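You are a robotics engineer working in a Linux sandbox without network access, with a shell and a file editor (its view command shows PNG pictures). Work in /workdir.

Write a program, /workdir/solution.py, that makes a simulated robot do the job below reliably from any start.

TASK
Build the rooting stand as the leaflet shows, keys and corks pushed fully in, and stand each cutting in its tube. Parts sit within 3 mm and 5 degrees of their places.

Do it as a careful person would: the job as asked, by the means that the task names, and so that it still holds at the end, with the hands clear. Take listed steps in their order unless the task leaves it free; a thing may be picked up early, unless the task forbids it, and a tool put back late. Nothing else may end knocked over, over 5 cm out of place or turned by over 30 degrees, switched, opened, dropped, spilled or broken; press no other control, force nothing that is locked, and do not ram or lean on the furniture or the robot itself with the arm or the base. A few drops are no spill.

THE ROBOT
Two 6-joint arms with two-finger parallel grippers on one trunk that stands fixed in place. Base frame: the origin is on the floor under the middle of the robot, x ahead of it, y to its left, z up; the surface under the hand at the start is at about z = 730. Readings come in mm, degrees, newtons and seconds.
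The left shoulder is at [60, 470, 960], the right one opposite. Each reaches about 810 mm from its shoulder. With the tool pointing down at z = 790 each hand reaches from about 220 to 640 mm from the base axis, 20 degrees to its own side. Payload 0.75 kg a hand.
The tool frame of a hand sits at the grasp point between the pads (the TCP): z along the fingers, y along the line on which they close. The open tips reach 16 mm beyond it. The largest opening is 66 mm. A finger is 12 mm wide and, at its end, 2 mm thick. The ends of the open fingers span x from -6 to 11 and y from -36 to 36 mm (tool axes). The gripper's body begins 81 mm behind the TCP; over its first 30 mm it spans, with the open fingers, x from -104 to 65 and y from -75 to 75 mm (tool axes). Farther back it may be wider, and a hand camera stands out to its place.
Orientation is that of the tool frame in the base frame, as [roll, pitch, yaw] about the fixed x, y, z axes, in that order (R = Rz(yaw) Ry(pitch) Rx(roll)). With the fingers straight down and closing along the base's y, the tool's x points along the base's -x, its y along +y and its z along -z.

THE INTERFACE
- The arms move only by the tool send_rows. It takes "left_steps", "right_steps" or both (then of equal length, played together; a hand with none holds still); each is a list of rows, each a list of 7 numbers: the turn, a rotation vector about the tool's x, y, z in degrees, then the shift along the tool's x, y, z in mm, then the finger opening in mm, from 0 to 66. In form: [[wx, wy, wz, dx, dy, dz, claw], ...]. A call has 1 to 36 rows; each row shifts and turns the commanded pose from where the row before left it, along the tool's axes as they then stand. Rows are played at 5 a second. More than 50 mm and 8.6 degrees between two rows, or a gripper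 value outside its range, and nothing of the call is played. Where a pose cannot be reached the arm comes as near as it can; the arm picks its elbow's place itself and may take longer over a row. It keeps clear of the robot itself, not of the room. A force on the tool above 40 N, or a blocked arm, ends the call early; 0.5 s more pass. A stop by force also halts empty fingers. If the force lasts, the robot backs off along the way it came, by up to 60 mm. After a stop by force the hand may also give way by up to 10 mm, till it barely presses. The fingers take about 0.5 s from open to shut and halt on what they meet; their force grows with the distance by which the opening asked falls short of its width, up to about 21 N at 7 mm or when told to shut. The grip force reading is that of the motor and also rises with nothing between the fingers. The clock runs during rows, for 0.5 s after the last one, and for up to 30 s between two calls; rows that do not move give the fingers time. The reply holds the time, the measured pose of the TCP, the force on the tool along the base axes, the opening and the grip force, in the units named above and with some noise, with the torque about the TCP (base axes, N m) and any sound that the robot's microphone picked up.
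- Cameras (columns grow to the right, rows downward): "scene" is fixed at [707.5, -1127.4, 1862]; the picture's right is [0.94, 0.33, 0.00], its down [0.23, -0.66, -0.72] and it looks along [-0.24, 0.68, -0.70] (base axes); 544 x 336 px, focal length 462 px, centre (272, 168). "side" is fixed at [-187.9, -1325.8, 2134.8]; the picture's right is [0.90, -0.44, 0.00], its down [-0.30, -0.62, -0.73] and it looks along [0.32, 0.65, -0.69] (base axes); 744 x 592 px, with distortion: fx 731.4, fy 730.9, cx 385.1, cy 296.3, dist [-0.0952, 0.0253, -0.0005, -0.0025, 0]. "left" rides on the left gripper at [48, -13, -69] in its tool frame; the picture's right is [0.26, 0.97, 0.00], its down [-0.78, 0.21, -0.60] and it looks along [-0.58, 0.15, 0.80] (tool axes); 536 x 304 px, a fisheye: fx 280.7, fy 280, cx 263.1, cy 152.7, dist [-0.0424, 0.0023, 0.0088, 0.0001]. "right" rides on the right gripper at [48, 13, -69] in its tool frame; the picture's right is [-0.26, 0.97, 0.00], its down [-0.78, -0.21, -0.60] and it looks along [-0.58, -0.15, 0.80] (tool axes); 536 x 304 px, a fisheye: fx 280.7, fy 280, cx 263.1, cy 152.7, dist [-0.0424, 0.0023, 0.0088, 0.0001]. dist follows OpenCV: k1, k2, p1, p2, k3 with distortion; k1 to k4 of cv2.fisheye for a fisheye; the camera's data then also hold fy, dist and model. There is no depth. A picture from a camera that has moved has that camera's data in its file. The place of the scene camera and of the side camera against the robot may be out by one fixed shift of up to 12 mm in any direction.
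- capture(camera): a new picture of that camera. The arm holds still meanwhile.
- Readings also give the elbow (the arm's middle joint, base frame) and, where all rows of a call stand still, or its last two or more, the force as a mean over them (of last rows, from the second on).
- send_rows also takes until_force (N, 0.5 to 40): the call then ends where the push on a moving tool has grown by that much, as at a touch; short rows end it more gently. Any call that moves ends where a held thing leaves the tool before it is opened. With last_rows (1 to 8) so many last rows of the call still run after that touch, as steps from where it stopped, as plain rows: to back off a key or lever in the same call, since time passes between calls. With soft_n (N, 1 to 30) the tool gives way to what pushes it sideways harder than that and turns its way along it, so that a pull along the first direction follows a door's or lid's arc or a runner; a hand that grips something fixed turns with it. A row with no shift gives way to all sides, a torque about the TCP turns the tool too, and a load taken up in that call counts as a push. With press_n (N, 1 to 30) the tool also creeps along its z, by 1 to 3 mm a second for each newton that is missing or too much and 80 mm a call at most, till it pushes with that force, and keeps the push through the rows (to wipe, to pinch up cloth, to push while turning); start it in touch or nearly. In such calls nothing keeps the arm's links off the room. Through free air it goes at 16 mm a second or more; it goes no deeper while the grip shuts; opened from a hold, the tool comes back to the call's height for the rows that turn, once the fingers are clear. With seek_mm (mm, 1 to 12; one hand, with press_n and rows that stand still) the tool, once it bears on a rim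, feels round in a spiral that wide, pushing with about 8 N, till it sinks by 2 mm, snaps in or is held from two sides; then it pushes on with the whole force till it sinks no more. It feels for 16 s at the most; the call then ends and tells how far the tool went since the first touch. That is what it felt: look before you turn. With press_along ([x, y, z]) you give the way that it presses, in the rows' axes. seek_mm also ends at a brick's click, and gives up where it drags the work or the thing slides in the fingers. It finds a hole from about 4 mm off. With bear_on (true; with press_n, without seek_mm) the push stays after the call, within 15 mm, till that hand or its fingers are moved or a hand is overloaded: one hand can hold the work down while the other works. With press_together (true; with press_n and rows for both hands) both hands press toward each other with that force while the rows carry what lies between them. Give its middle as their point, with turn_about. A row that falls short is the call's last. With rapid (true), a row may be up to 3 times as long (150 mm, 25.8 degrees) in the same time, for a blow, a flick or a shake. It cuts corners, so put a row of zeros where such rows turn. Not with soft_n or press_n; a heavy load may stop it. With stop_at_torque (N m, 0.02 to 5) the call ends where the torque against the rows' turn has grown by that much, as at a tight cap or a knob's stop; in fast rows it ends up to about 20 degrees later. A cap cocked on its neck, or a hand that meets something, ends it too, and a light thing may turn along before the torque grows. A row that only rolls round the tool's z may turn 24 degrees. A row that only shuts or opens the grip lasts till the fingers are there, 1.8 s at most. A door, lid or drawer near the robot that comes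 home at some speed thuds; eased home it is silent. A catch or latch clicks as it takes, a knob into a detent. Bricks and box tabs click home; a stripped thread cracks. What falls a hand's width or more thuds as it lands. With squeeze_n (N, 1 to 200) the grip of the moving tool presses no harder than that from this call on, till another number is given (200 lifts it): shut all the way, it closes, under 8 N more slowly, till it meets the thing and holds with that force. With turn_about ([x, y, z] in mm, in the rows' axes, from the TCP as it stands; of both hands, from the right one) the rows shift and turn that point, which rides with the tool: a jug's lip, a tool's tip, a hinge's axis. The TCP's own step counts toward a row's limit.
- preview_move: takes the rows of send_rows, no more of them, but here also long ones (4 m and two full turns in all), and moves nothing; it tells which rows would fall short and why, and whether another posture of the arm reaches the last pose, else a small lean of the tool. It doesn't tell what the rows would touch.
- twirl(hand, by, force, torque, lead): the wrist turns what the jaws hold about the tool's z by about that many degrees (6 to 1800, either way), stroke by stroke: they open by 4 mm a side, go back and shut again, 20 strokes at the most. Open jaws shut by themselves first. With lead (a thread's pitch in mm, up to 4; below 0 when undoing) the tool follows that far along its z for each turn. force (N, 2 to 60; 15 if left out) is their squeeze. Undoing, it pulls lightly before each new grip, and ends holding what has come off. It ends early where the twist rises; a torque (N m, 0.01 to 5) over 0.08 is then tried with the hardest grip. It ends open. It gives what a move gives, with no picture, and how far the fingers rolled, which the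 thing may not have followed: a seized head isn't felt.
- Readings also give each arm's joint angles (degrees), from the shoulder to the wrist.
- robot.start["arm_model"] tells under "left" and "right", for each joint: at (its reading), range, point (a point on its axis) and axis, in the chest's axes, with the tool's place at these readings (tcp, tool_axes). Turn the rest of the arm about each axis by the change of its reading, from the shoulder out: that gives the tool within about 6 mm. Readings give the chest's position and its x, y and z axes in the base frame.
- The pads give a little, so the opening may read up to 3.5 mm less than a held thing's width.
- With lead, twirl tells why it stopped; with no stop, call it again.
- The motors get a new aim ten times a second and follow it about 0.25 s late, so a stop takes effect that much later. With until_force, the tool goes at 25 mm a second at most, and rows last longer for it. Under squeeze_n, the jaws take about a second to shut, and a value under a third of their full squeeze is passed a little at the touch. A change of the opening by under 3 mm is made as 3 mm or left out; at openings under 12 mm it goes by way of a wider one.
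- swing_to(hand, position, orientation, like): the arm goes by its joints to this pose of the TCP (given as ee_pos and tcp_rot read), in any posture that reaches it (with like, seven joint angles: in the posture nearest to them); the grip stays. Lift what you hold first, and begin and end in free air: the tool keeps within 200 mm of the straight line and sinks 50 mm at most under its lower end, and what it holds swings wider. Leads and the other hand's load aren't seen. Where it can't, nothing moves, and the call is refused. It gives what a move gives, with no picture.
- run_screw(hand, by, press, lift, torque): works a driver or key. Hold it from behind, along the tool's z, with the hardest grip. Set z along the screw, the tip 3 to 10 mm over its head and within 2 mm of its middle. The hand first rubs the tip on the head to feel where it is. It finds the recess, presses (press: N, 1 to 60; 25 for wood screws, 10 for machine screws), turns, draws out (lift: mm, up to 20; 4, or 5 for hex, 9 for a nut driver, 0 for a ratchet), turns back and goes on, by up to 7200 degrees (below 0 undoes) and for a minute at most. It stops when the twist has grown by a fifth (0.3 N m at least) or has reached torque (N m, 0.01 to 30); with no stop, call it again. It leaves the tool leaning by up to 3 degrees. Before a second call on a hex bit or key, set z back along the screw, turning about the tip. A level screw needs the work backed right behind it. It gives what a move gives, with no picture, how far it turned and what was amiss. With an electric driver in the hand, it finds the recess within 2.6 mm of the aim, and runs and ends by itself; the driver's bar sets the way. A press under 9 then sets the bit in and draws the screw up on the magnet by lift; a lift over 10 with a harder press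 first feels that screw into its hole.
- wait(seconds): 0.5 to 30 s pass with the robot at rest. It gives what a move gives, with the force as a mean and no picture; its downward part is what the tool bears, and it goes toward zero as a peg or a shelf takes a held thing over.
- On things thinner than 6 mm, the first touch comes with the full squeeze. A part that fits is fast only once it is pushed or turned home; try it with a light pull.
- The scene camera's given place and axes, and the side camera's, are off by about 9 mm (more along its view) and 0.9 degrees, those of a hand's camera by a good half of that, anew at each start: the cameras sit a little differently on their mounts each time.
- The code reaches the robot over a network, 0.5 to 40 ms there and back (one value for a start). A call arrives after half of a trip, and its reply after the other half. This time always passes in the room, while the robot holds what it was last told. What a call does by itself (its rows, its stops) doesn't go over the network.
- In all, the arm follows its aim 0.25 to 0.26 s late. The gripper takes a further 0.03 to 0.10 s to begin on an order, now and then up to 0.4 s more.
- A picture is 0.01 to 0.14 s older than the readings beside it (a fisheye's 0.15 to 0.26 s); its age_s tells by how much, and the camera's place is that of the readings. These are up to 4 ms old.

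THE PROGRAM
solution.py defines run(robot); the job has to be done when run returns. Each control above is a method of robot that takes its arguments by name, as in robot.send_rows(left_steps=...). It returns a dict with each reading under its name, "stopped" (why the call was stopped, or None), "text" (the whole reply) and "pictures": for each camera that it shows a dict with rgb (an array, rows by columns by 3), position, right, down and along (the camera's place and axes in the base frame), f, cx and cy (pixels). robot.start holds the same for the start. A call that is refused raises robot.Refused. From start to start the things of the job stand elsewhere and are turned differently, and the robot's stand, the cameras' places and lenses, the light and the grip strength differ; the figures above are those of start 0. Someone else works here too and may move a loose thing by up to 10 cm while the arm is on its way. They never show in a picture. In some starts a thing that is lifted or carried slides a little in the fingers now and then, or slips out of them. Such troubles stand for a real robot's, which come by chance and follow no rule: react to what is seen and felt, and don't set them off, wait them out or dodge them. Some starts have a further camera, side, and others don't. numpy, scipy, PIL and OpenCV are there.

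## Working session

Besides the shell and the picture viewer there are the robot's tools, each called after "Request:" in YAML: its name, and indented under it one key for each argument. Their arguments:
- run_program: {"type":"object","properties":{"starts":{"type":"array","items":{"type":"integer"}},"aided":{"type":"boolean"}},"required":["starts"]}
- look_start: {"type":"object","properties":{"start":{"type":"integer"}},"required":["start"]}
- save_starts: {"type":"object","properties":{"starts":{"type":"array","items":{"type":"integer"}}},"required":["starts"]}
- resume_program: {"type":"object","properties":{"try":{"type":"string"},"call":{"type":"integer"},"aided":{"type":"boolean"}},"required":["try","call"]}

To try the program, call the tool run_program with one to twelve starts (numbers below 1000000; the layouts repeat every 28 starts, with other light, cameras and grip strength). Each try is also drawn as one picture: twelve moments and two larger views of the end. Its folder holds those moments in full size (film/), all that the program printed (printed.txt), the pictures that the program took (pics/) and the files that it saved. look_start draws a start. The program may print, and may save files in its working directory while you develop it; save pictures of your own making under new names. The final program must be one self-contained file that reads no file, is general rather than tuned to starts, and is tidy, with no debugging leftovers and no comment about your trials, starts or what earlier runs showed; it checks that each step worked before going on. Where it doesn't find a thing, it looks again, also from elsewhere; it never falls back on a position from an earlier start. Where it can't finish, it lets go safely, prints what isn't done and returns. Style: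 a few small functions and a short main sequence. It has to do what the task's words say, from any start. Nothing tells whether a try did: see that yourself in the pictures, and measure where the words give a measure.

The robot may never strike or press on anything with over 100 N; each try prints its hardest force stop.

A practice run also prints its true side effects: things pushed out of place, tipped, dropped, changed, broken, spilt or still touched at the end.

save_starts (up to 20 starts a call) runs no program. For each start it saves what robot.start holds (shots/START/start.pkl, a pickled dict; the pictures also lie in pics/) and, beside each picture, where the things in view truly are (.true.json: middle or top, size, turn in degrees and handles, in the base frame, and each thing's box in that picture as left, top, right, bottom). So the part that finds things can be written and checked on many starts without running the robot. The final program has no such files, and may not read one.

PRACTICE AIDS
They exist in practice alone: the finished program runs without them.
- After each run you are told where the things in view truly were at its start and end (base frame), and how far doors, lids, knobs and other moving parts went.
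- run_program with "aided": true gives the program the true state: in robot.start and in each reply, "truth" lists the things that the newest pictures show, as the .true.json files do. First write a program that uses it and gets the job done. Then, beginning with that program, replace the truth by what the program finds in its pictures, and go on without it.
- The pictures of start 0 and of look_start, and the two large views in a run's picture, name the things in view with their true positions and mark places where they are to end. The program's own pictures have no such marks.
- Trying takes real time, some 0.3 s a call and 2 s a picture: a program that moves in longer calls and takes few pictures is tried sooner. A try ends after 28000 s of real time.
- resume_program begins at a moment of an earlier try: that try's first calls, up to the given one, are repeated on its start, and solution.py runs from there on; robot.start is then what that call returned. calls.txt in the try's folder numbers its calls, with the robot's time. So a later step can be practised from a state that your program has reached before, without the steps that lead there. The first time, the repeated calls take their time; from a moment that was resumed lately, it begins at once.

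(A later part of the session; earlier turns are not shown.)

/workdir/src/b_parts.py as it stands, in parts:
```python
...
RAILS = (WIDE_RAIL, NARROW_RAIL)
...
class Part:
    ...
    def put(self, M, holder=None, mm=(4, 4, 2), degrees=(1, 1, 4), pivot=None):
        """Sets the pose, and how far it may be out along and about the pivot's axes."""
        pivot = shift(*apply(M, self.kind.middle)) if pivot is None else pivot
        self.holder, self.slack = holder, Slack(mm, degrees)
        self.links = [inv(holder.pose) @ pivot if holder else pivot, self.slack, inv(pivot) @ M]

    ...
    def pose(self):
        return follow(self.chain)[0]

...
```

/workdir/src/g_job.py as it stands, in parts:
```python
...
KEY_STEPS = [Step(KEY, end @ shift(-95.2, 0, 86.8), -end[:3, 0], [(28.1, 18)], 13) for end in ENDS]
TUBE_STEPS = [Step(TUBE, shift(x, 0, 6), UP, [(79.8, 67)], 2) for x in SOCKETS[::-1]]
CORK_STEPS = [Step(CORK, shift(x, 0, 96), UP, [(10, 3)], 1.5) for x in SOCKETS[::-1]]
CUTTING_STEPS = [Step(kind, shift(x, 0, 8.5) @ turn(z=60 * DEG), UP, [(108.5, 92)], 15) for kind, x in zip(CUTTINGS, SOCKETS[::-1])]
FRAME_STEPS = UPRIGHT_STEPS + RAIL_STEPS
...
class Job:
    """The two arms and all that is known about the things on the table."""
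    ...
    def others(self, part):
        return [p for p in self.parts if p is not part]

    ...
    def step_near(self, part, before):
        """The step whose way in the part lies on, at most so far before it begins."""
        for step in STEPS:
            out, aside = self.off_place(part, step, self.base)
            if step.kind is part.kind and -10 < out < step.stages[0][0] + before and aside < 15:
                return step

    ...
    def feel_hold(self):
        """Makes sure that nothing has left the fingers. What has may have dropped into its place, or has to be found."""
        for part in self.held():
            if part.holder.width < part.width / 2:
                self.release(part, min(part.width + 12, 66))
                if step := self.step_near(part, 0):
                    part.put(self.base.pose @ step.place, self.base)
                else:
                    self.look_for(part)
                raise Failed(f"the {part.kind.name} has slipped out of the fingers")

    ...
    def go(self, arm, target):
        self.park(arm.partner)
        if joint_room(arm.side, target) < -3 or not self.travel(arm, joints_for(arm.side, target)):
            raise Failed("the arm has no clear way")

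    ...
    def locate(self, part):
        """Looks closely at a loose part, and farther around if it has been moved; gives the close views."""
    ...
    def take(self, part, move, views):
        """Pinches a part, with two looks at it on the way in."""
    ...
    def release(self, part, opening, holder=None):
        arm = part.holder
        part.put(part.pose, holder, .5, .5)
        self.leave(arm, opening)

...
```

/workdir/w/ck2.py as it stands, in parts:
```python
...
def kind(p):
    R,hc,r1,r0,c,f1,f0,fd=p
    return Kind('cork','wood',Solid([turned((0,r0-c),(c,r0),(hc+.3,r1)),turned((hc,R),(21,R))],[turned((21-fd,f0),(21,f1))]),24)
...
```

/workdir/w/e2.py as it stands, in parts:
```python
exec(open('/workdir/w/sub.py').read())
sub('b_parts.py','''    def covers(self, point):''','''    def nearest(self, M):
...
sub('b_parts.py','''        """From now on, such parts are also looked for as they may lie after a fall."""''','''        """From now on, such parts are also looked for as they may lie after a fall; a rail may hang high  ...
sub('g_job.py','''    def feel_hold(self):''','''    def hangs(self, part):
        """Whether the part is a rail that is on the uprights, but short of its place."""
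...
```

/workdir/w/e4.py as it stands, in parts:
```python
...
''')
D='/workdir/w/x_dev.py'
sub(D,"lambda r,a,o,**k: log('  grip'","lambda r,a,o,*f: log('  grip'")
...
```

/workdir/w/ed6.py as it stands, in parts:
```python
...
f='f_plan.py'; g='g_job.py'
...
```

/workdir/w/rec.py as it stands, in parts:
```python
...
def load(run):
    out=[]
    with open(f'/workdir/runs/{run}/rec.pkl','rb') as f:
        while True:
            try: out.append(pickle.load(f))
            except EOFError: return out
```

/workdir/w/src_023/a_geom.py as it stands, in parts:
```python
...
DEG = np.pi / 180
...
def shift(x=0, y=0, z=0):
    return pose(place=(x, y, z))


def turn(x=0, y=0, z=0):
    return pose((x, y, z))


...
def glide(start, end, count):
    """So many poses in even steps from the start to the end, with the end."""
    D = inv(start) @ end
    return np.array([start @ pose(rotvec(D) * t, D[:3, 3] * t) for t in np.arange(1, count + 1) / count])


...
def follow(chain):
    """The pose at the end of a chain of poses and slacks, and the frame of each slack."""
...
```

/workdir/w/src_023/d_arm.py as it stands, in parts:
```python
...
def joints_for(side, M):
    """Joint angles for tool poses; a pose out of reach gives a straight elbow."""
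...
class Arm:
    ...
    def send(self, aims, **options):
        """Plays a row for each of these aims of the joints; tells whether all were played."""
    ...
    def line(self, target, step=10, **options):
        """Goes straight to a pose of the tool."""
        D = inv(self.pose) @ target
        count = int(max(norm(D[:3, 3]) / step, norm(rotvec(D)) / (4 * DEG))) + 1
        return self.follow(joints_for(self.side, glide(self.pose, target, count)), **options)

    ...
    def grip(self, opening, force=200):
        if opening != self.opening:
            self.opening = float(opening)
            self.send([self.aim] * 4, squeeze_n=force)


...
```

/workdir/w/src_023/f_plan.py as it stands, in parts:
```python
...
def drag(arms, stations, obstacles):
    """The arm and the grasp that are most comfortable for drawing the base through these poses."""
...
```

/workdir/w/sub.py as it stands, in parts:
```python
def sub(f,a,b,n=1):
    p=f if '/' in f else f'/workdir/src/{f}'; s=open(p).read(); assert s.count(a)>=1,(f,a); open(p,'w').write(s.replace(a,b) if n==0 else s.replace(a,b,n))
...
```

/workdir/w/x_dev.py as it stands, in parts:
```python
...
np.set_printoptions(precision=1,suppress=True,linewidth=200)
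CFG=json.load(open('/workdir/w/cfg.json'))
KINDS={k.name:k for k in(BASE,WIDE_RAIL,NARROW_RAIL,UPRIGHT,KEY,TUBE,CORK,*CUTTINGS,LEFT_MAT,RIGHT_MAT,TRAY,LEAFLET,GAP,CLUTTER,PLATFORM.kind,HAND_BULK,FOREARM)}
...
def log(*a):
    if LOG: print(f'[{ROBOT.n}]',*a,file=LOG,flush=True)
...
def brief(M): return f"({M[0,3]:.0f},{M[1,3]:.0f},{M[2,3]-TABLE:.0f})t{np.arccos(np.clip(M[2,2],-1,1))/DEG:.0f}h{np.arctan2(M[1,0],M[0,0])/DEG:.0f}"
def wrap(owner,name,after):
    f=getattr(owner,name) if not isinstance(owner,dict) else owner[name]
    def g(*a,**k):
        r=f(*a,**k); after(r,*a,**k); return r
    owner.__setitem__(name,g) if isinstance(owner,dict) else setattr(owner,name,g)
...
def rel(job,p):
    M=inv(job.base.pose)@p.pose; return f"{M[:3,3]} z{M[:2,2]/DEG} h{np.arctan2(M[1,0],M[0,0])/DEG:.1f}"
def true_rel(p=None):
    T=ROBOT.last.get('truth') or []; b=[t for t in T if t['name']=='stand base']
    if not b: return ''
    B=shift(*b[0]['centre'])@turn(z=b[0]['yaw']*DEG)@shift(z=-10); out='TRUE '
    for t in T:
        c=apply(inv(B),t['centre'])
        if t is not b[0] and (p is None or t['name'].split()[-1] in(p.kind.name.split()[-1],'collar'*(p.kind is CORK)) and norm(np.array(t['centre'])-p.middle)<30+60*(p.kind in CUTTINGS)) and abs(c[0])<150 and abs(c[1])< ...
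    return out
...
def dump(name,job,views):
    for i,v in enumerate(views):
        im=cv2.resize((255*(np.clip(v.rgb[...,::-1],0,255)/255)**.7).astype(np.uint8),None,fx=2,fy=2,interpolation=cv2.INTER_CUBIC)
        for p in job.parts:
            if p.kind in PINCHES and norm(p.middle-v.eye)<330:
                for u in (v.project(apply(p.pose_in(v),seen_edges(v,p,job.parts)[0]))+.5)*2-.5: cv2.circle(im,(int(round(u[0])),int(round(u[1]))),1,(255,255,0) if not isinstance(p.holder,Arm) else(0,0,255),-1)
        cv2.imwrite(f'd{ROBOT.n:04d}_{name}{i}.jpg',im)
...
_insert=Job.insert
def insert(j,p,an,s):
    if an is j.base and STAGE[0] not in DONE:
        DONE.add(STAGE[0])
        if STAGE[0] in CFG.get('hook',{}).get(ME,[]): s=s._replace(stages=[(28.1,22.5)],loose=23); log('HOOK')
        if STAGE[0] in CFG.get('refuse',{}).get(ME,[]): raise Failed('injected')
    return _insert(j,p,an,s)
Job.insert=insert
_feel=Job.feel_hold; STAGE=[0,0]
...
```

```bash
cd /workdir; cat > w/e3.py <<'E'
exec(open('/workdir/w/sub.py').read())
sub('g_job.py','''                if step := self.step_near(part, 0):
                    part.put''','''                if step := part.kind not in RAILS and self.step_near(part, 0):
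                    part.put''')
sub('/workdir/w/x_dev.py','''    return _insert(j,p,an,s)
''','''    falls=CFG.get('fall',{}).get(ME,{}).get(str(STAGE[0]),[])
    if an is j.base and falls and p.kind is STAGE_KIND[STAGE[0]]:
        x,y,z,roll,yaw=falls.pop(0); a=p.holder
        j.go(a,an.pose@shift(x,y,z)@shift(*s.way*(s.stages[0][0]+12))@s.place@turn(z=yaw*DEG)@turn(x=roll*DEG)@inv(p.pose)@a.pose)
        log('DROP',p.kind.name,brief(p.pose),rel(j,p)); a.grip(min(p.width+14,66)); a.send([a.aim]*3); p.width=2*a.width+1; j.feel_hold()
    return _insert(j,p,an,s)
STAGE_KIND=[None,None]+[s.kind for s in FRAME_STEPS+KEY_STEPS]+[None]+[s.kind for s in TUBE_STEPS+CORK_STEPS]+[None]+[s.kind for s in CUTTING_STEPS]+[None]
wrap(Job,'lift',lambda r,j,p: log('lifted',rel(j,p),true_rel()*(p.kind in RAILS)))
wrap(Job,'look_for',lambda r,j,p: log('lookedfor',p.kind.name,p in j.parts and rel(j,p),f'{p.score:.2f}',true_rel()))
_move=Job.move_base; SHOVE=CFG.get('shove',{}).get(ME)
def move_base(j):
    global SHOVE
    _move(j)
    if SHOVE:
        (x,y,a),SHOVE,M=SHOVE,None,j.base.pose; b=j.base; way=np.r_[[M],glide(M,shift(x,y)@M@turn(z=a*DEG),30)]
        m=drag(j.arms,way[::6],j.others(b)); j.take(b,m,j.locate(b)); m.arm.follow(joints_for(m.arm.side,shift(z=2)@way[1:]@m.grasp)); m.arm.line(way[-1]@m.grasp); j.release(b,m.opening)
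        b.put(M); b.match=.7; log('SHOVED')
Job.move_base=move_base
''')
import json,random
random.seed(3); fall={}
for s in (180,181,182,183,184,185,186,187,188):
    R=lambda a: round(random.uniform(-a,a))
    w=5+s%3*7
    fall[s]={4:[[R(w/2),R(w),R(4)+6,R(12),R(w/5)] for _ in range(2)],5:[[R(w/2),R(w),R(4)+6,R(12),R(w/5)] for _ in range(2)]}
json.dump({'dump':1,'cap':900,'stop':6,'fall':fall,'shove':{180:[60,-30,10],184:[20,25,-12]}},open('/workdir/w/cfg.json','w')); print(fall)
E
python3 w/e3.py; python3 w/build.py w/x_dev.py; python3 -c "import solution"; cat w/dry.py | head -50
```

```text
{180: {4: [[-1, 0, 5, 2, 0], [-2, -5, 9, -6, -1]], 5: [[2, 0, 9, -1, 0], [-2, 1, 9, 1, 0]]}, 181: {4: [[2, -10, 8, 2, -1], [-6, 9, 6, 5, 2]], 5: [[3, 10, 5, 7, 0], [5, 9, 3, -9, -1]]}, 182: {4: [[9, -2, 7, -5, 0], [-2, -6, 7, 2, 3]], 5: [[3, 16, 9, 12, 1], [-6, 14, 10, 10, 1]]}, 183: {4: [[1, -3, 9, 2, 0], [-2, 4, 10, -10, 1]], 5: [[0, -3, 4, 6, 1], [-2, 1, 2, 5, 0]]}, 184: {4: [[5, 12, 6, 12, -1], [-5, 2, 2, -7, 0]], 5: [[1, -8, 2, 9, -1], [6, 10, 5, -1, 0]]}, 185: {4: [[3, 4, 6, 3, 3], [0, -3, 8, -6, -2]], 5: [[9, 1, 6, -12, -1], [2, -18, 7, 3, -3]]}, 186: {4: [[1, 0, 7, -4, 0], [1, -5, 2, 4, 1]], 5: [[-1, 0, 7, -4, 0], [-1, -1, 7, -5, 0]]}, 187: {4: [[3, -11, 7, 6, -1], [-3, 7, 4, -8, 0]], 5: [[2, -10, 5, -4, 2], [-1, 9, 3, -4, 1]]}, 188: {4: [[7, -2, 4, -9, 0], [-6, 12, 9, -8, -2]], 5: [[6, 5, 8, -4, -3], [-4, 11, 4, -4, -1]]}}
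# dry run of the real Job on surveyed scenes (no vision, no sim)
exec(open('/workdir/w/off.py').read())
import resource
K={k.name:k for k in(*KN.values(),LEFT_MAT,RIGHT_MAT,LEAFLET,TRAY,GAP,CLUTTER)}
OUT=[]; VERB=os.environ.get('V')
def brief(M): return f"({M[0,3]:.0f},{M[1,3]:.0f},{M[2,3]-TABLE:.0f})t{np.arccos(np.clip(M[2,2],-1,1))/DEG:.0f}"
def say(s): OUT.append(s)
def _follow(a,path,touching=False,**k):
    path=np.array(path); bad=np.minimum(path-JOINT_LOW,JOINT_HIGH-path).min()/DEG
    if bad<-1.5: say(f'<lim{bad:.0f}j{np.minimum(path-JOINT_LOW,JOINT_HIGH-path).min(0).argmin()}>')
    step=abs(np.diff(np.r_[[a.joints],path],axis=0)).max()/DEG
    if step>25: say(f'<jump{step:.0f}>')
    a.reading=path[-1].copy(); return True
Arm.renew_aim=lambda a: None; shows=lambda *a: True; Arm.follow=_follow; Arm.send=lambda a,*x,**k: True
def _grip(a,o,*k): a.opening=o; a.width=o if o else getattr(a,'want',28)-1
Arm.grip=_grip
class V:
    def __init__(s): s.hand_slack=Slack()
Arm.look=lambda a: V()
adjust=lambda *a,**k: .8
def track(g,*a,**k): g[0].match=.8
def _loc(j,p):
    v=j.look_at(p.middle,130+p.kind.size/2)
    if len(v)<3: say(f'<views{len(v)}>')
    return v
Job.locate=_loc
_take=Job.take
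def take(j,p,m,v):
    if not m.comfort: return _take(j,p,m,v)
    m.arm.want=m.width; cf=lambda M:comfort(m.arm.side,(M@m.grasp)[None],np.array([m.opening]),[45*UP],j.others(p),[Part(p.kind,M)])[0]*100
    say(f"{m.arm.side[0]}{m.comfort*100:.0f}"+(f'({cf(m.start):.0f},{cf(m.end):.0f})' if m.comfort<.1 and p.kind is not BASE else '')+(brief(p.pose)+f'lean{np.arccos(-m.arm.pose[2,2])/DEG:.0f}' if VERB else '')); _take(j,p,m,v)
Job.take=take
def flat(p):
    z=p.pose[:3,2]; M=turn(z=np.arctan2(z[1],z[0]))@turn(y=np.pi/2); M[:3,3]=p.pose[:3,3]; M[2,3]=apply(p.pose,p.kind.solid.corners)[:,2].min()+12.8; p.put(M)
_aside=Job.set_aside
def aside(j,p,*a): say('A['); _aside(j,p,*a); p.kind is KEY and p.pose[2,2]>.5 and p.put(p.pose@turn(x=-np.arcsin(p.pose[2,1]))); p.kind is TUBE and .1<p.pose[2,2]<.9 and (say('drop'),p.put(p.pose@shift(0,0,0)),flat(p)); say(']'+(brief(p.pose) if VERB else ''))
Job.set_aside=aside
_tr=Job.travel
def travel(j,a,q):
    r=_tr(j,a,q)
    if not r:
        say('~'); poses=tool_pose(a.side,q[None]); F=apply(tool_pose(a.side,q[None],3),np.outer(np.arange(60,300,40),UP))
        say(f'goal{room_with_load(a,q[None],j.parts)[0]:.1f} fore{clearance(F,36,j.parts).min():.0f} start{room_with_load(a,a.joints[None],j.parts)[0]:.0f}')
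    return r
Job.travel=travel
_wa=Job.work_at
def work_at(j,poses,o,*x):
    a,t=_wa(j,poses,o,*x); say(f'w{a.side[0]}{comfort(a.side,t[None],np.array([o]),[],j.parts)[0]*100:.0f}'); return a,t
Job.work_at=work_at
_pc=Job.press_cork; Job.press_cork=lambda j,*a: (_pc(j,*a),j.sounds.append('snap'))[0]
```

```bash
cd /workdir; python3 - <<'E'
import json
c=json.load(open('w/cfg.json')); f=c['fall']
f['182']['4'][1]=[10,40,6,5,4]; f['185']['5'][1]=[15,-35,6,5,-5]; f['188']['4'][1]=[110,90,10,0,-10]; f['186']['5'][1]=[70,45,6,0,10]
json.dump(c,open('w/cfg.json','w'))
E
sed -i 's/^def track(g,\*a,\*\*k): g\[0\].match=.8/def track(g,*a,**k): g[0].match=.8/' w/dry.py; timeout 500 python3 w/dry.py 2 2>&1 | tail -5 | cut -c1-600
```

```text
2 l20 | l100 l94 l68 l67 l100 wr89 l73 wl89 wl80 wl80 | l89 wl54 r75 wl54 A[ r2(37,53) ] A[ r9(20,45) ] r96 BLOCKED A[ l1(16,78) ] !the tube was the wrong way up! A[ l18 ] r94 wl54 r76 wl64 r17 wl64 r12 wl64 wr70 wl70 | r30 r41 r41 wl75 wl72 99s 138
```

Request:
run_program:
  starts: [168,169,170,180,181,182,183,184,185,186,187,188]
  aided: true

```text
start 168: the program ran to its end; ended at 587 s after 320 calls; force stops 0; side effects: none; picture: runs/028_start168/film.png
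truly, at the start (base frame, mm): stand base middle [501.0, 36.0, 740.0], turned -92.0 degrees; stand upright middle [468.0, 202.0, 794.0], turned -90.0 degrees; tenon key middle [368.0, 151.0, 745.0], turned -69.0 degrees; stand upright middle [556.0, 202.0, 794.0], turned -90.0 degrees; tenon key middle [258.0, 293.0, 745.0], turned -166.0 degrees; wide rail middle [470.0, 354.0, 743.0], turned 0.0 degrees; narrow rail middle [470.0, 274.0, 743.0], turned 0.0 degrees; rooting tube middle [285.0, -250.0, 788.0], turned 83.0 degrees; green cutting middle [442.0, -270.0, 830.0], turned -30.0 degrees; rooting tube middle [573.0, -190.0, 788.0], turned -12.0 degrees; purple cutting middle [543.0, -268.0, 832.0], turned -30.0 degrees; rooting tube middle [525.0, -198.0, 788.0], turned 112.0 degrees; red cutting middle [342.0, -270.0, 829.0], turned -30.0 degrees; cork collar middle [282.0, -116.0, 748.0], turned 126.0 degrees; cork collar middle [371.0, -191.0, 748.0], turned 47.0 degrees; cork collar middle [621.0, -293.0, 742.0], turned -28.0 degrees
truly, at the end (base frame, mm): stand base middle [345.0, 22.0, 740.0], turned -149.0 degrees; stand upright middle [427.0, 71.0, 787.0], turned 31.0 degrees; tenon key middle [368.0, 151.0, 745.0], turned -69.0 degrees; stand upright middle [264.0, -26.0, 787.0], turned -149.0 degrees; tenon key middle [258.0, 293.0, 745.0], turned -166.0 degrees; wide rail middle [346.0, 23.0, 777.0], turned 31.0 degrees; narrow rail middle [346.0, 23.0, 811.0], turned -149.0 degrees; rooting tube middle [285.0, -250.0, 788.0], turned 83.0 degrees; green cutting middle [442.0, -270.0, 830.0], turned -30.0 degrees; rooting tube middle [573.0, -190.0, 788.0], turned -12.0 degrees; purple cutting middle [543.0, -268.0, 832.0], turned -30.0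 degrees; rooting tube middle [525.0, -198.0, 788.0], turned 112.0 degrees; red cutting middle [342.0, -270.0, 829.0], turned -30.0 degrees; cork collar middle [282.0, -116.0, 748.0], turned 126.0 degrees; cork collar middle [371.0, -191.0, 748.0], turned 47.0 degrees; cork collar middle [621.0, -293.0, 742.0], turned -28.0 degrees

start 169: the program ran to its end; ended at 580 s after 313 calls; force stops 0; side effects: none; picture: runs/028_start169/film.png
truly, at the start (base frame, mm): stand base middle [453.0, -24.0, 740.0], turned 179.0 degrees; stand upright middle [465.0, 149.0, 794.0], turned -91.0 degrees; tenon key middle [339.0, 171.0, 749.0], turned 166.0 degrees; stand upright middle [553.0, 148.0, 794.0], turned -91.0 degrees; tenon key middle [338.0, 118.0, 749.0], turned -66.0 degrees; wide rail middle [412.0, 302.0, 743.0], turned -5.0 degrees; narrow rail middle [468.0, 221.0, 743.0], turned -1.0 degrees; rooting tube middle [388.0, -246.0, 788.0], turned -32.0 degrees; green cutting middle [437.0, -319.0, 830.0], turned -30.0 degrees; rooting tube middle [278.0, -388.0, 778.0], turned -125.0 degrees; purple cutting middle [538.0, -315.0, 832.0], turned -30.0 degrees; rooting tube middle [599.0, -236.0, 788.0], turned -54.0 degrees; red cutting middle [337.0, -317.0, 829.0], turned -30.0 degrees; cork collar middle [318.0, -236.0, 748.0], turned 113.0 degrees; cork collar middle [578.0, -171.0, 748.0], turned 60.0 degrees; cork collar middle [365.0, -134.0, 740.0], turned -167.0 degrees
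truly, at the end (base frame, mm): stand base middle [352.0, 19.0, 740.0], turned -151.0 degrees; stand upright middle [435.0, 65.0, 787.0], turned 29.0 degrees; tenon key middle [339.0, 171.0, 749.0], turned 166.0 degrees; stand upright middle [269.0, -28.0, 787.0], turned -151.0 degrees; tenon key middle [339.0, 118.0, 749.0], turned -66.0 degrees; wide rail middle [352.0, 18.0, 777.0], turned 29.0 degrees; narrow rail middle [352.0, 18.0, 811.0], turned 29.0 degrees; rooting tube middle [388.0, -246.0, 788.0], turned -32.0 degrees; green cutting middle [437.0, -319.0, 830.0], turned -30.0 degrees; rooting tube middle [278.0, -388.0, 778.0], turned -125.0 degrees; purple cutting middle [538.0, -315.0, 832.0], turned -30.0 degrees; rooting tube middle [599.0, -236.0, 788.0], turned -54.0 degrees; red cutting middle [337.0, -317.0, 829.0], turned -30.0 degrees; cork collar middle [318.0, -236.0, 748.0], turned 113.0 degrees; cork collar middle [578.0, -171.0, 748.0], turned 60.0 degrees; cork collar middle [365.0, -134.0, 740.0], turned -167.0 degrees
Trouble: the wide rail has slipped out of the fingers.

start 170: the program ran to its end; ended at 505 s after 271 calls; force stops 0; side effects: none; picture: runs/028_start170/film.png
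truly, at the start (base frame, mm): stand base middle [540.0, 48.0, 740.0], turned 167.0 degrees; stand upright middle [468.0, 252.0, 794.0], turned -90.0 degrees; tenon key middle [264.0, 235.0, 746.0], turned 167.0 degrees; stand upright middle [556.0, 252.0, 794.0], turned -90.0 degrees; tenon key middle [326.0, 315.0, 749.0], turned -98.0 degrees; wide rail middle [470.0, 404.0, 743.0], turned 0.0 degrees; narrow rail middle [470.0, 324.0, 743.0], turned 0.0 degrees; rooting tube middle [547.0, -140.0, 788.0], turned -42.0 degrees; green cutting middle [435.0, -222.0, 830.0], turned -32.0 degrees; rooting tube middle [664.0, -220.0, 743.0], turned -90.0 degrees; purple cutting middle [536.0, -221.0, 832.0], turned -32.0 degrees; rooting tube middle [280.0, -64.0, 788.0], turned -155.0 degrees; red cutting middle [335.0, -216.0, 829.0], turned -32.0 degrees; cork collar middle [254.0, -229.0, 742.0], turned -101.0 degrees; cork collar middle [345.0, -35.0, 742.0], turned -63.0 degrees; cork collar middle [298.0, -148.0, 748.0], turned -114.0 degrees
truly, at the end (base frame, mm): stand base middle [335.0, 53.0, 740.0], turned -149.0 degrees; stand upright middle [417.0, 101.0, 787.0], turned 31.0 degrees; tenon key middle [264.0, 235.0, 746.0], turned 167.0 degrees; stand upright middle [254.0, 4.0, 787.0], turned -149.0 degrees; tenon key middle [326.0, 315.0, 749.0], turned -98.0 degrees; wide rail middle [336.0, 52.0, 777.0], turned 31.0 degrees; narrow rail middle [336.0, 53.0, 811.0], turned 31.0 degrees; rooting tube middle [547.0, -140.0, 788.0], turned -42.0 degrees; green cutting middle [435.0, -222.0, 830.0], turned -32.0 degrees; rooting tube middle [664.0, -220.0, 743.0], turned -90.0 degrees; purple cutting middle [536.0, -221.0, 832.0], turned -32.0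 degrees; rooting tube middle [280.0, -64.0, 788.0], turned -155.0 degrees; red cutting middle [335.0, -216.0, 829.0], turned -32.0 degrees; cork collar middle [254.0, -229.0, 742.0], turned -101.0 degrees; cork collar middle [345.0, -35.0, 742.0], turned -63.0 degrees; cork collar middle [298.0, -148.0, 748.0], turned -114.0 degrees

start 180: the program ran to its end; ended at 319 s after 157 calls; force stops 0; side effects: none; picture: runs/028_start180/film.png
truly, at the start (base frame, mm): stand base middle [441.0, -27.0, 740.0], turned 170.0 degrees; stand upright middle [512.0, 146.0, 794.0], turned -91.0 degrees; tenon key middle [384.0, 93.0, 737.0], turned -176.0 degrees; stand upright middle [600.0, 144.0, 794.0], turned -91.0 degrees; tenon key middle [314.0, 183.0, 748.0], turned 32.0 degrees; wide rail middle [517.0, 298.0, 743.0], turned -1.0 degrees; narrow rail middle [515.0, 218.0, 743.0], turned -1.0 degrees; rooting tube middle [633.0, -190.0, 788.0], turned -83.0 degrees; green cutting middle [504.0, -326.0, 830.0], turned -34.0 degrees; rooting tube middle [596.0, -235.0, 788.0], turned -161.0 degrees; purple cutting middle [605.0, -328.0, 832.0], turned -34.0 degrees; rooting tube middle [424.0, -257.0, 788.0], turned -59.0 degrees; red cutting middle [404.0, -317.0, 829.0], turned -34.0 degrees; cork collar middle [331.0, -267.0, 742.0], turned -121.0 degrees; cork collar middle [322.0, -136.0, 740.0], turned 172.0 degrees; cork collar middle [681.0, -328.0, 742.0], turned 62.0 degrees
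truly, at the end (base frame, mm): stand base middle [444.0, -16.0, 740.0], turned -139.0 degrees; stand upright middle [511.0, 146.0, 794.0], turned -92.0 degrees; tenon key middle [384.0, 93.0, 737.0], turned -176.0 degrees; stand upright middle [600.0, 144.0, 794.0], turned -91.0 degrees; tenon key middle [314.0, 183.0, 748.0], turned 32.0 degrees; wide rail middle [517.0, 298.0, 743.0], turned -1.0 degrees; narrow rail middle [515.0, 218.0, 743.0], turned -1.0 degrees; rooting tube middle [633.0, -190.0, 788.0], turned -83.0 degrees; green cutting middle [504.0, -326.0, 830.0], turned -34.0 degrees; rooting tube middle [596.0, -235.0, 788.0], turned -161.0 degrees; purple cutting middle [605.0, -328.0, 832.0], turned -34.0 degrees; rooting tube middle [424.0, -257.0, 788.0], turned -59.0 degrees; red cutting middle [404.0, -317.0, 829.0], turned -34.0 degrees; cork collar middle [331.0, -267.0, 742.0], turned -121.0 degrees; cork collar middle [322.0, -136.0, 740.0], turned 172.0 degrees; cork collar middle [681.0, -328.0, 742.0], turned 62.0 degrees
Trouble: the base has been moved.
                ~~~~~^^^^^^^^^^
TypeError: <lambda>() takes 4 positional arguments but 5 were given

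start 181: the program ran to its end; ended at 866 s after 410 calls; force stops 0; side effects: rooting low on the floor; picture: runs/028_start181/film.png
truly, at the start (base frame, mm): stand base middle [502.0, 147.0, 740.0], turned 170.0 degrees; stand upright middle [468.0, 302.0, 794.0], turned -90.0 degrees; tenon key middle [316.0, 428.0, 749.0], turned -175.0 degrees; stand upright middle [556.0, 302.0, 794.0], turned -90.0 degrees; tenon key middle [269.0, 308.0, 748.0], turned -18.0 degrees; wide rail middle [470.0, 454.0, 743.0], turned 0.0 degrees; narrow rail middle [470.0, 374.0, 743.0], turned 0.0 degrees; rooting tube middle [378.0, 56.0, 743.0], turned -2.0 degrees; green cutting middle [454.0, -187.0, 830.0], turned -31.0 degrees; rooting tube middle [298.0, -178.0, 788.0], turned 99.0 degrees; purple cutting middle [555.0, -186.0, 832.0], turned -31.0 degrees; rooting tube middle [661.0, -82.0, 767.0], turned -29.0 degrees; red cutting middle [354.0, -186.0, 829.0], turned -31.0 degrees; cork collar middle [457.0, -124.0, 748.0], turned -83.0 degrees; cork collar middle [556.0, -71.0, 748.0], turned 22.0 degrees; cork collar middle [272.0, -64.0, 742.0], turned -95.0 degrees
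truly, at the end (base frame, mm): stand base middle [343.0, 100.0, 740.0], turned -151.0 degrees; stand upright middle [426.0, 146.0, 787.0], turned -151.0 degrees; tenon key middle [315.0, 428.0, 749.0], turned -175.0 degrees; stand upright middle [259.0, 55.0, 787.0], turned 29.0 degrees; tenon key middle [269.0, 308.0, 748.0], turned -18.0 degrees; wide rail middle [-118.0, 446.0, 5.0], turned 8.0 degrees; narrow rail middle [470.0, 374.0, 743.0], turned 0.0 degrees; rooting tube middle [333.0, 258.0, 743.0], turned -86.0 degrees; green cutting middle [454.0, -187.0, 830.0], turned -31.0 degrees; rooting tube middle [298.0, -178.0, 788.0], turned 99.0 degrees; purple cutting middle [555.0, -186.0, 832.0], turned -31.0 degrees; rooting tube middle [661.0, -82.0, 767.0], turned -29.0 degrees; red cutting middle [354.0, -186.0, 829.0], turned -31.0 degrees; cork collar middle [457.0, -124.0, 748.0], turned -83.0 degrees; cork collar middle [556.0, -71.0, 748.0], turned 22.0 degrees; cork collar middle [272.0, -64.0, 742.0], turned -95.0 degrees
Trouble: the wide rail has slipped out of the fingers.
Trouble: the wide rail has slipped out of the fingers.
Trouble: the wide rail isn't in its place.
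                ~~~~~^^^^^^^^^^
TypeError: <lambda>() takes 4 positional arguments but 5 were given

start 182: the program ran to its end; ended at 724 s after 351 calls; force stops 0; side effects: none; picture: runs/028_start182/film.png
truly, at the start (base frame, mm): stand base middle [539.0, -11.0, 740.0], turned 39.0 degrees; stand upright middle [564.0, 144.0, 794.0], turned -91.0 degrees; tenon key middle [361.0, 127.0, 746.0], turned 149.0 degrees; stand upright middle [652.0, 142.0, 794.0], turned -91.0 degrees; tenon key middle [408.0, 274.0, 749.0], turned -50.0 degrees; wide rail middle [569.0, 296.0, 743.0], turned -1.0 degrees; narrow rail middle [568.0, 216.0, 743.0], turned -1.0 degrees; rooting tube middle [723.0, -238.0, 780.0], turned -123.0 degrees; green cutting middle [542.0, -317.0, 830.0], turned -28.0 degrees; rooting tube middle [360.0, -177.0, 780.0], turned 119.0 degrees; purple cutting middle [643.0, -309.0, 832.0], turned -28.0 degrees; rooting tube middle [516.0, -99.0, 757.0], turned 103.0 degrees; red cutting middle [442.0, -319.0, 829.0], turned -28.0 degrees; cork collar middle [461.0, -243.0, 748.0], turned -159.0 degrees; cork collar middle [507.0, -251.0, 748.0], turned -88.0 degrees; cork collar middle [383.0, -335.0, 748.0], turned -159.0 degrees
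truly, at the end (base frame, mm): stand base middle [437.0, 15.0, 740.0], turned 30.0 degrees; stand upright middle [519.0, 63.0, 787.0], turned -149.0 degrees; tenon key middle [345.0, 140.0, 741.0], turned 165.0 degrees; stand upright middle [356.0, -33.0, 787.0], turned -150.0 degrees; tenon key middle [408.0, 274.0, 749.0], turned -50.0 degrees; wide rail middle [382.0, 85.0, 741.0], turned -163.0 degrees; narrow rail middle [568.0, 216.0, 743.0], turned -1.0 degrees; rooting tube middle [723.0, -238.0, 780.0], turned -123.0 degrees; green cutting middle [542.0, -317.0, 830.0], turned -28.0 degrees; rooting tube middle [360.0, -177.0, 780.0], turned 119.0 degrees; purple cutting middle [643.0, -309.0, 832.0], turned -28.0 degrees; rooting tube middle [573.0, -88.0, 743.0], turned -58.0 degrees; red cutting middle [442.0, -319.0, 829.0], turned -28.0 degrees; cork collar middle [461.0, -243.0, 748.0], turned -159.0 degrees; cork collar middle [507.0, -251.0, 748.0], turned -88.0 degrees; cork collar middle [383.0, -335.0, 748.0], turned -159.0 degrees
Trouble: the arm has no clear way.
Trouble: the wide rail has slipped out of the fingers.
Trouble: the wide rail can't be reached.
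Trouble: the wide rail can't be reached.
Trouble: the wide rail can't be reached.
Trouble: the wide rail can't be reached.
 Failed(f"the {part.kind.name} can't be reached")
<run_path>.Failed: the wide rail can't be reached

start 183: the program ran to its end; ended at 665 s after 297 calls; force stops 0; side effects: none; picture: runs/028_start183/film.png
truly, at the start (base frame, mm): stand base middle [519.0, 37.0, 740.0], turned 144.0 degrees; stand upright middle [456.0, 199.0, 794.0], turned -91.0 degrees; tenon key middle [389.0, 190.0, 749.0], turned -92.0 degrees; stand upright middle [543.0, 198.0, 794.0], turned -91.0 degrees; tenon key middle [312.0, 156.0, 737.0], turned -170.0 degrees; wide rail middle [459.0, 351.0, 743.0], turned -1.0 degrees; narrow rail middle [458.0, 271.0, 743.0], turned -1.0 degrees; rooting tube middle [483.0, -187.0, 788.0], turned 148.0 degrees; green cutting middle [437.0, -269.0, 830.0], turned -30.0 degrees; rooting tube middle [643.0, -186.0, 772.0], turned -117.0 degrees; purple cutting middle [538.0, -265.0, 832.0], turned -30.0 degrees; rooting tube middle [569.0, -108.0, 788.0], turned 67.0 degrees; red cutting middle [337.0, -267.0, 829.0], turned -30.0 degrees; cork collar middle [620.0, -295.0, 740.0], turned -42.0 degrees; cork collar middle [360.0, -175.0, 748.0], turned -33.0 degrees; cork collar middle [264.0, -270.0, 740.0], turned -150.0 degrees
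truly, at the end (base frame, mm): stand base middle [347.0, 22.0, 740.0], turned -149.0 degrees; stand upright middle [429.0, 70.0, 787.0], turned 31.0 degrees; tenon key middle [389.0, 190.0, 749.0], turned -92.0 degrees; stand upright middle [265.0, -27.0, 787.0], turned -149.0 degrees; tenon key middle [312.0, 156.0, 737.0], turned -170.0 degrees; wide rail middle [318.0, 81.0, 735.0], turned 31.0 degrees; narrow rail middle [458.0, 271.0, 743.0], turned -1.0 degrees; rooting tube middle [483.0, -187.0, 788.0], turned 148.0 degrees; green cutting middle [437.0, -269.0, 830.0], turned -30.0 degrees; rooting tube middle [643.0, -186.0, 772.0], turned -117.0 degrees; purple cutting middle [538.0, -265.0, 832.0], turned -30.0 degrees; rooting tube middle [569.0, -108.0, 788.0], turned 67.0 degrees; red cutting middle [337.0, -267.0, 829.0], turned -30.0 degrees; cork collar middle [620.0, -295.0, 740.0], turned -42.0 degrees; cork collar middle [360.0, -175.0, 748.0], turned -33.0 degrees; cork collar middle [264.0, -270.0, 740.0], turned -150.0 degrees
Trouble: the wide rail has slipped out of the fingers.
Trouble: the wide rail has slipped out of the fingers.
Trouble: the wide rail can't be reached.
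Trouble: the wide rail can't be reached.
Trouble: the wide rail can't be reached.
Trouble: the wide rail can't be reached.
 Failed(f"the {part.kind.name} can't be reached")
<run_path>.Failed: the wide rail can't be reached

start 184: the program ran to its end; ended at 1705 s after 906 calls; force stops 0; side effects: rooting high is still touched; picture: runs/028_start184/film.png
truly, at the start (base frame, mm): stand base middle [478.0, 96.0, 740.0], turned 8.0 degrees; stand upright middle [468.0, 252.0, 794.0], turned -90.0 degrees; tenon key middle [317.0, 316.0, 749.0], turned 49.0 degrees; stand upright middle [556.0, 252.0, 794.0], turned -90.0 degrees; tenon key middle [288.0, 266.0, 749.0], turned 169.0 degrees; wide rail middle [470.0, 404.0, 743.0], turned 0.0 degrees; narrow rail middle [470.0, 324.0, 743.0], turned 0.0 degrees; rooting tube middle [632.0, -135.0, 769.0], turned 124.0 degrees; green cutting middle [426.0, -207.0, 830.0], turned -29.0 degrees; rooting tube middle [287.0, 33.0, 743.0], turned 1.0 degrees; purple cutting middle [527.0, -201.0, 832.0], turned -29.0 degrees; rooting tube middle [294.0, -101.0, 788.0], turned -69.0 degrees; red cutting middle [326.0, -206.0, 829.0], turned -29.0 degrees; cork collar middle [546.0, -49.0, 748.0], turned -96.0 degrees; cork collar middle [408.0, -115.0, 748.0], turned -64.0 degrees; cork collar middle [501.0, -154.0, 748.0], turned 172.0 degrees
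truly, at the end (base frame, mm): stand base middle [345.0, 65.0, 740.0], turned 30.0 degrees; stand upright middle [428.0, 112.0, 787.0], turned 30.0 degrees; tenon key middle [317.0, 316.0, 749.0], turned 49.0 degrees; stand upright middle [262.0, 18.0, 787.0], turned -150.0 degrees; tenon key middle [288.0, 266.0, 749.0], turned 169.0 degrees; wide rail middle [345.0, 65.0, 777.0], turned -150.0 degrees; narrow rail middle [346.0, 576.0, 1082.0], turned 21.0 degrees; rooting tube middle [632.0, -135.0, 769.0], turned 124.0 degrees; green cutting middle [426.0, -207.0, 830.0], turned -29.0 degrees; rooting tube middle [381.0, 199.0, 743.0], turned 103.0 degrees; purple cutting middle [527.0, -201.0, 832.0], turned -29.0 degrees; rooting tube middle [294.0, -101.0, 788.0], turned -69.0 degrees; red cutting middle [326.0, -206.0, 829.0], turned -29.0 degrees; cork collar middle [546.0, -49.0, 748.0], turned -96.0 degrees; cork collar middle [408.0, -115.0, 748.0], turned -64.0 degrees; cork collar middle [501.0, -154.0, 748.0], turned 172.0 degrees
Trouble: the upright won't go in.
Trouble: the upright won't go in.
Trouble: the upright won't go in.
Trouble: the upright won't go in.
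Trouble: the wide rail has slipped out of the fingers.
Trouble: the wide rail has slipped out of the fingers.
                                  ^^^^^^^^^^^^^^^^^^^^^^^^^^^^^^^^^^^^
RuntimeError: too many calls

start 185: the program ran to its end; ended at 730 s after 334 calls; force stops 0; side effects: none; picture: runs/028_start185/film.png
truly, at the start (base frame, mm): stand base middle [545.0, -15.0, 740.0], turned 32.0 degrees; stand upright middle [498.0, 163.0, 794.0], turned -91.0 degrees; tenon key middle [314.0, 269.0, 749.0], turned 119.0 degrees; stand upright middle [586.0, 163.0, 794.0], turned -91.0 degrees; tenon key middle [392.0, 153.0, 749.0], turned -18.0 degrees; wide rail middle [501.0, 315.0, 743.0], turned -1.0 degrees; narrow rail middle [501.0, 235.0, 743.0], turned -1.0 degrees; rooting tube middle [411.0, -273.0, 788.0], turned -29.0 degrees; green cutting middle [486.0, -331.0, 830.0], turned -28.0 degrees; rooting tube middle [477.0, -266.0, 788.0], turned 140.0 degrees; purple cutting middle [586.0, -323.0, 832.0], turned -28.0 degrees; rooting tube middle [321.0, -98.0, 743.0], turned -175.0 degrees; red cutting middle [386.0, -333.0, 829.0], turned -28.0 degrees; cork collar middle [633.0, -235.0, 748.0], turned 82.0 degrees; cork collar middle [624.0, -170.0, 748.0], turned 145.0 degrees; cork collar middle [302.0, -300.0, 743.0], turned -135.0 degrees
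truly, at the end (base frame, mm): stand base middle [385.0, 15.0, 740.0], turned 29.0 degrees; stand upright middle [468.0, 61.0, 787.0], turned 28.0 degrees; tenon key middle [314.0, 269.0, 749.0], turned 119.0 degrees; stand upright middle [302.0, -32.0, 787.0], turned -151.0 degrees; tenon key middle [392.0, 153.0, 749.0], turned -18.0 degrees; wide rail middle [350.0, 78.0, 739.0], turned -154.0 degrees; narrow rail middle [501.0, 235.0, 743.0], turned -1.0 degrees; rooting tube middle [411.0, -273.0, 788.0], turned -29.0 degrees; green cutting middle [486.0, -331.0, 830.0], turned -28.0 degrees; rooting tube middle [477.0, -266.0, 788.0], turned 140.0 degrees; purple cutting middle [586.0, -323.0, 832.0], turned -28.0 degrees; rooting tube middle [333.0, -121.0, 743.0], turned -94.0 degrees; red cutting middle [386.0, -333.0, 829.0], turned -28.0 degrees; cork collar middle [633.0, -235.0, 748.0], turned 82.0 degrees; cork collar middle [624.0, -170.0, 748.0], turned 145.0 degrees; cork collar middle [302.0, -300.0, 743.0], turned -135.0 degrees
Trouble: the wide rail has slipped out of the fingers.
Trouble: the wide rail can't be reached.
Trouble: the wide rail can't be reached.
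Trouble: the wide rail can't be reached.
Trouble: the wide rail can't be reached.
Trouble: the wide rail has been moved, or something is in the fingers' way.
fingers' way")
<run_path>.Failed: the wide rail has been moved, or something is in the fingers' way

start 186: the program ran to its end; ended at 559 s after 254 calls; force stops 0; side effects: none; picture: runs/028_start186/film.png
truly, at the start (base frame, mm): stand base middle [444.0, 103.0, 740.0], turned -18.0 degrees; stand upright middle [518.0, 252.0, 794.0], turned -90.0 degrees; tenon key middle [332.0, 359.0, 749.0], turned 114.0 degrees; stand upright middle [606.0, 252.0, 794.0], turned -90.0 degrees; tenon key middle [313.0, 294.0, 746.0], turned -46.0 degrees; wide rail middle [520.0, 404.0, 743.0], turned 0.0 degrees; narrow rail middle [520.0, 324.0, 743.0], turned 0.0 degrees; rooting tube middle [418.0, -173.0, 788.0], turned -105.0 degrees; green cutting middle [487.0, -219.0, 830.0], turned -30.0 degrees; rooting tube middle [596.0, -90.0, 788.0], turned -54.0 degrees; purple cutting middle [588.0, -215.0, 832.0], turned -30.0 degrees; rooting tube middle [702.0, -145.0, 757.0], turned 74.0 degrees; red cutting middle [388.0, -217.0, 829.0], turned -30.0 degrees; cork collar middle [339.0, -108.0, 748.0], turned 77.0 degrees; cork collar middle [540.0, -146.0, 748.0], turned 3.0 degrees; cork collar middle [311.0, -209.0, 740.0], turned -66.0 degrees
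truly, at the end (base frame, mm): stand base middle [385.0, 58.0, 740.0], turned 30.0 degrees; stand upright middle [467.0, 105.0, 787.0], turned 30.0 degrees; tenon key middle [332.0, 359.0, 749.0], turned 114.0 degrees; stand upright middle [302.0, 10.0, 787.0], turned 30.0 degrees; tenon key middle [313.0, 294.0, 746.0], turned -46.0 degrees; wide rail middle [384.0, 57.0, 777.0], turned 30.0 degrees; narrow rail middle [385.0, 58.0, 811.0], turned 30.0 degrees; rooting tube middle [418.0, -173.0, 788.0], turned -105.0 degrees; green cutting middle [487.0, -219.0, 830.0], turned -30.0 degrees; rooting tube middle [596.0, -90.0, 788.0], turned -54.0 degrees; purple cutting middle [588.0, -215.0, 832.0], turned -30.0 degrees; rooting tube middle [702.0, -145.0, 757.0], turned 74.0 degrees; red cutting middle [388.0, -217.0, 829.0], turned -30.0 degrees; cork collar middle [339.0, -108.0, 748.0], turned 77.0 degrees; cork collar middle [540.0, -146.0, 748.0], turned 3.0 degrees; cork collar middle [311.0, -209.0, 740.0], turned -66.0 degrees
Trouble: the wide rail has slipped out of the fingers.
Trouble: the narrow rail has slipped out of the fingers.

start 187: the program ran to its end; ended at 1025 s after 519 calls; force stops 0; side effects: none; picture: runs/028_start187/film.png
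truly, at the start (base frame, mm): stand base middle [520.0, -12.0, 740.0], turned -90.0 degrees; stand upright middle [518.0, 152.0, 794.0], turned -90.0 degrees; tenon key middle [413.0, 131.0, 749.0], turned 90.0 degrees; stand upright middle [606.0, 152.0, 794.0], turned -90.0 degrees; tenon key middle [305.0, 228.0, 737.0], turned -97.0 degrees; wide rail middle [468.0, 309.0, 743.0], turned -1.0 degrees; narrow rail middle [539.0, 220.0, 743.0], turned 4.0 degrees; rooting tube middle [402.0, -131.0, 780.0], turned 41.0 degrees; green cutting middle [496.0, -318.0, 830.0], turned -29.0 degrees; rooting tube middle [339.0, -73.0, 743.0], turned -175.0 degrees; purple cutting middle [597.0, -313.0, 832.0], turned -29.0 degrees; rooting tube middle [595.0, -214.0, 788.0], turned -160.0 degrees; red cutting middle [397.0, -316.0, 829.0], turned -29.0 degrees; cork collar middle [642.0, -219.0, 748.0], turned 5.0 degrees; cork collar middle [322.0, -348.0, 743.0], turned 81.0 degrees; cork collar middle [313.0, -269.0, 740.0], turned 58.0 degrees
truly, at the end (base frame, mm): stand base middle [388.0, 19.0, 740.0], turned -150.0 degrees; stand upright middle [470.0, 67.0, 787.0], turned 30.0 degrees; tenon key middle [422.0, 101.0, 741.0], turned 34.0 degrees; stand upright middle [306.0, -28.0, 787.0], turned -150.0 degrees; tenon key middle [305.0, 228.0, 737.0], turned -97.0 degrees; wide rail middle [388.0, 20.0, 777.0], turned 30.0 degrees; narrow rail middle [388.0, 19.0, 811.0], turned 30.0 degrees; rooting tube middle [411.0, -182.0, 793.0], turned -156.0 degrees; green cutting middle [496.0, -318.0, 830.0], turned -29.0 degrees; rooting tube middle [432.0, -254.0, 751.0], turned -98.0 degrees; purple cutting middle [597.0, -313.0, 832.0], turned -29.0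 degrees; rooting tube middle [595.0, -214.0, 788.0], turned -160.0 degrees; red cutting middle [397.0, -316.0, 829.0], turned -29.0 degrees; cork collar middle [642.0, -219.0, 748.0], turned 5.0 degrees; cork collar middle [322.0, -348.0, 743.0], turned 81.0 degrees; cork collar middle [313.0, -269.0, 740.0], turned 58.0 degrees
Trouble: the wide rail has slipped out of the fingers.
Trouble: the wide rail has slipped out of the fingers.
Trouble: the narrow rail has slipped out of the fingers.
Trouble: the narrow rail has slipped out of the fingers.

start 188: the program ran to its end; ended at 617 s after 284 calls; force stops 0; side effects: none; picture: runs/028_start188/film.png
truly, at the start (base frame, mm): stand base middle [476.0, 143.0, 740.0], turned -16.0 degrees; stand upright middle [449.0, 311.0, 794.0], turned -90.0 degrees; tenon key middle [379.0, 321.0, 749.0], turned -33.0 degrees; stand upright middle [537.0, 311.0, 794.0], turned -90.0 degrees; tenon key middle [289.0, 401.0, 749.0], turned 99.0 degrees; wide rail middle [452.0, 463.0, 743.0], turned 0.0 degrees; narrow rail middle [451.0, 383.0, 743.0], turned 0.0 degrees; rooting tube middle [353.0, -92.0, 788.0], turned -105.0 degrees; green cutting middle [437.0, -169.0, 830.0], turned -30.0 degrees; rooting tube middle [356.0, 17.0, 780.0], turned -118.0 degrees; purple cutting middle [538.0, -165.0, 832.0], turned -30.0 degrees; rooting tube middle [497.0, -89.0, 788.0], turned 117.0 degrees; red cutting middle [337.0, -167.0, 829.0], turned -30.0 degrees; cork collar middle [262.0, -42.0, 740.0], turned -83.0 degrees; cork collar middle [262.0, -182.0, 740.0], turned 169.0 degrees; cork collar middle [428.0, -77.0, 748.0], turned 167.0 degrees
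truly, at the end (base frame, mm): stand base middle [348.0, 113.0, 740.0], turned 30.0 degrees; stand upright middle [430.0, 161.0, 787.0], turned 30.0 degrees; tenon key middle [379.0, 321.0, 749.0], turned -33.0 degrees; stand upright middle [266.0, 65.0, 787.0], turned 30.0 degrees; tenon key middle [289.0, 401.0, 749.0], turned 99.0 degrees; wide rail middle [397.0, 46.0, 750.0], turned 20.0 degrees; narrow rail middle [451.0, 383.0, 743.0], turned 0.0 degrees; rooting tube middle [353.0, -92.0, 788.0], turned -105.0 degrees; green cutting middle [437.0, -169.0, 830.0], turned -30.0 degrees; rooting tube middle [414.0, 15.0, 743.0], turned -89.0 degrees; purple cutting middle [538.0, -165.0, 832.0], turned -30.0 degrees; rooting tube middle [497.0, -89.0, 788.0], turned 117.0 degrees; red cutting middle [337.0, -167.0, 829.0], turned -30.0 degrees; cork collar middle [262.0, -42.0, 740.0], turned -83.0 degrees; cork collar middle [262.0, -182.0, 740.0], turned 169.0 degrees; cork collar middle [428.0, -77.0, 748.0], turned 167.0 degrees
Trouble: the wide rail has slipped out of the fingers.
Trouble: the wide rail can't be reached.
Trouble: the wide rail can't be reached.
Trouble: the wide rail can't be reached.
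Trouble: the wide rail can't be reached.
Trouble: the wide rail can't be reached.
 Failed(f"the {part.kind.name} can't be reached")
<run_path>.Failed: the wide rail can't be reached
```

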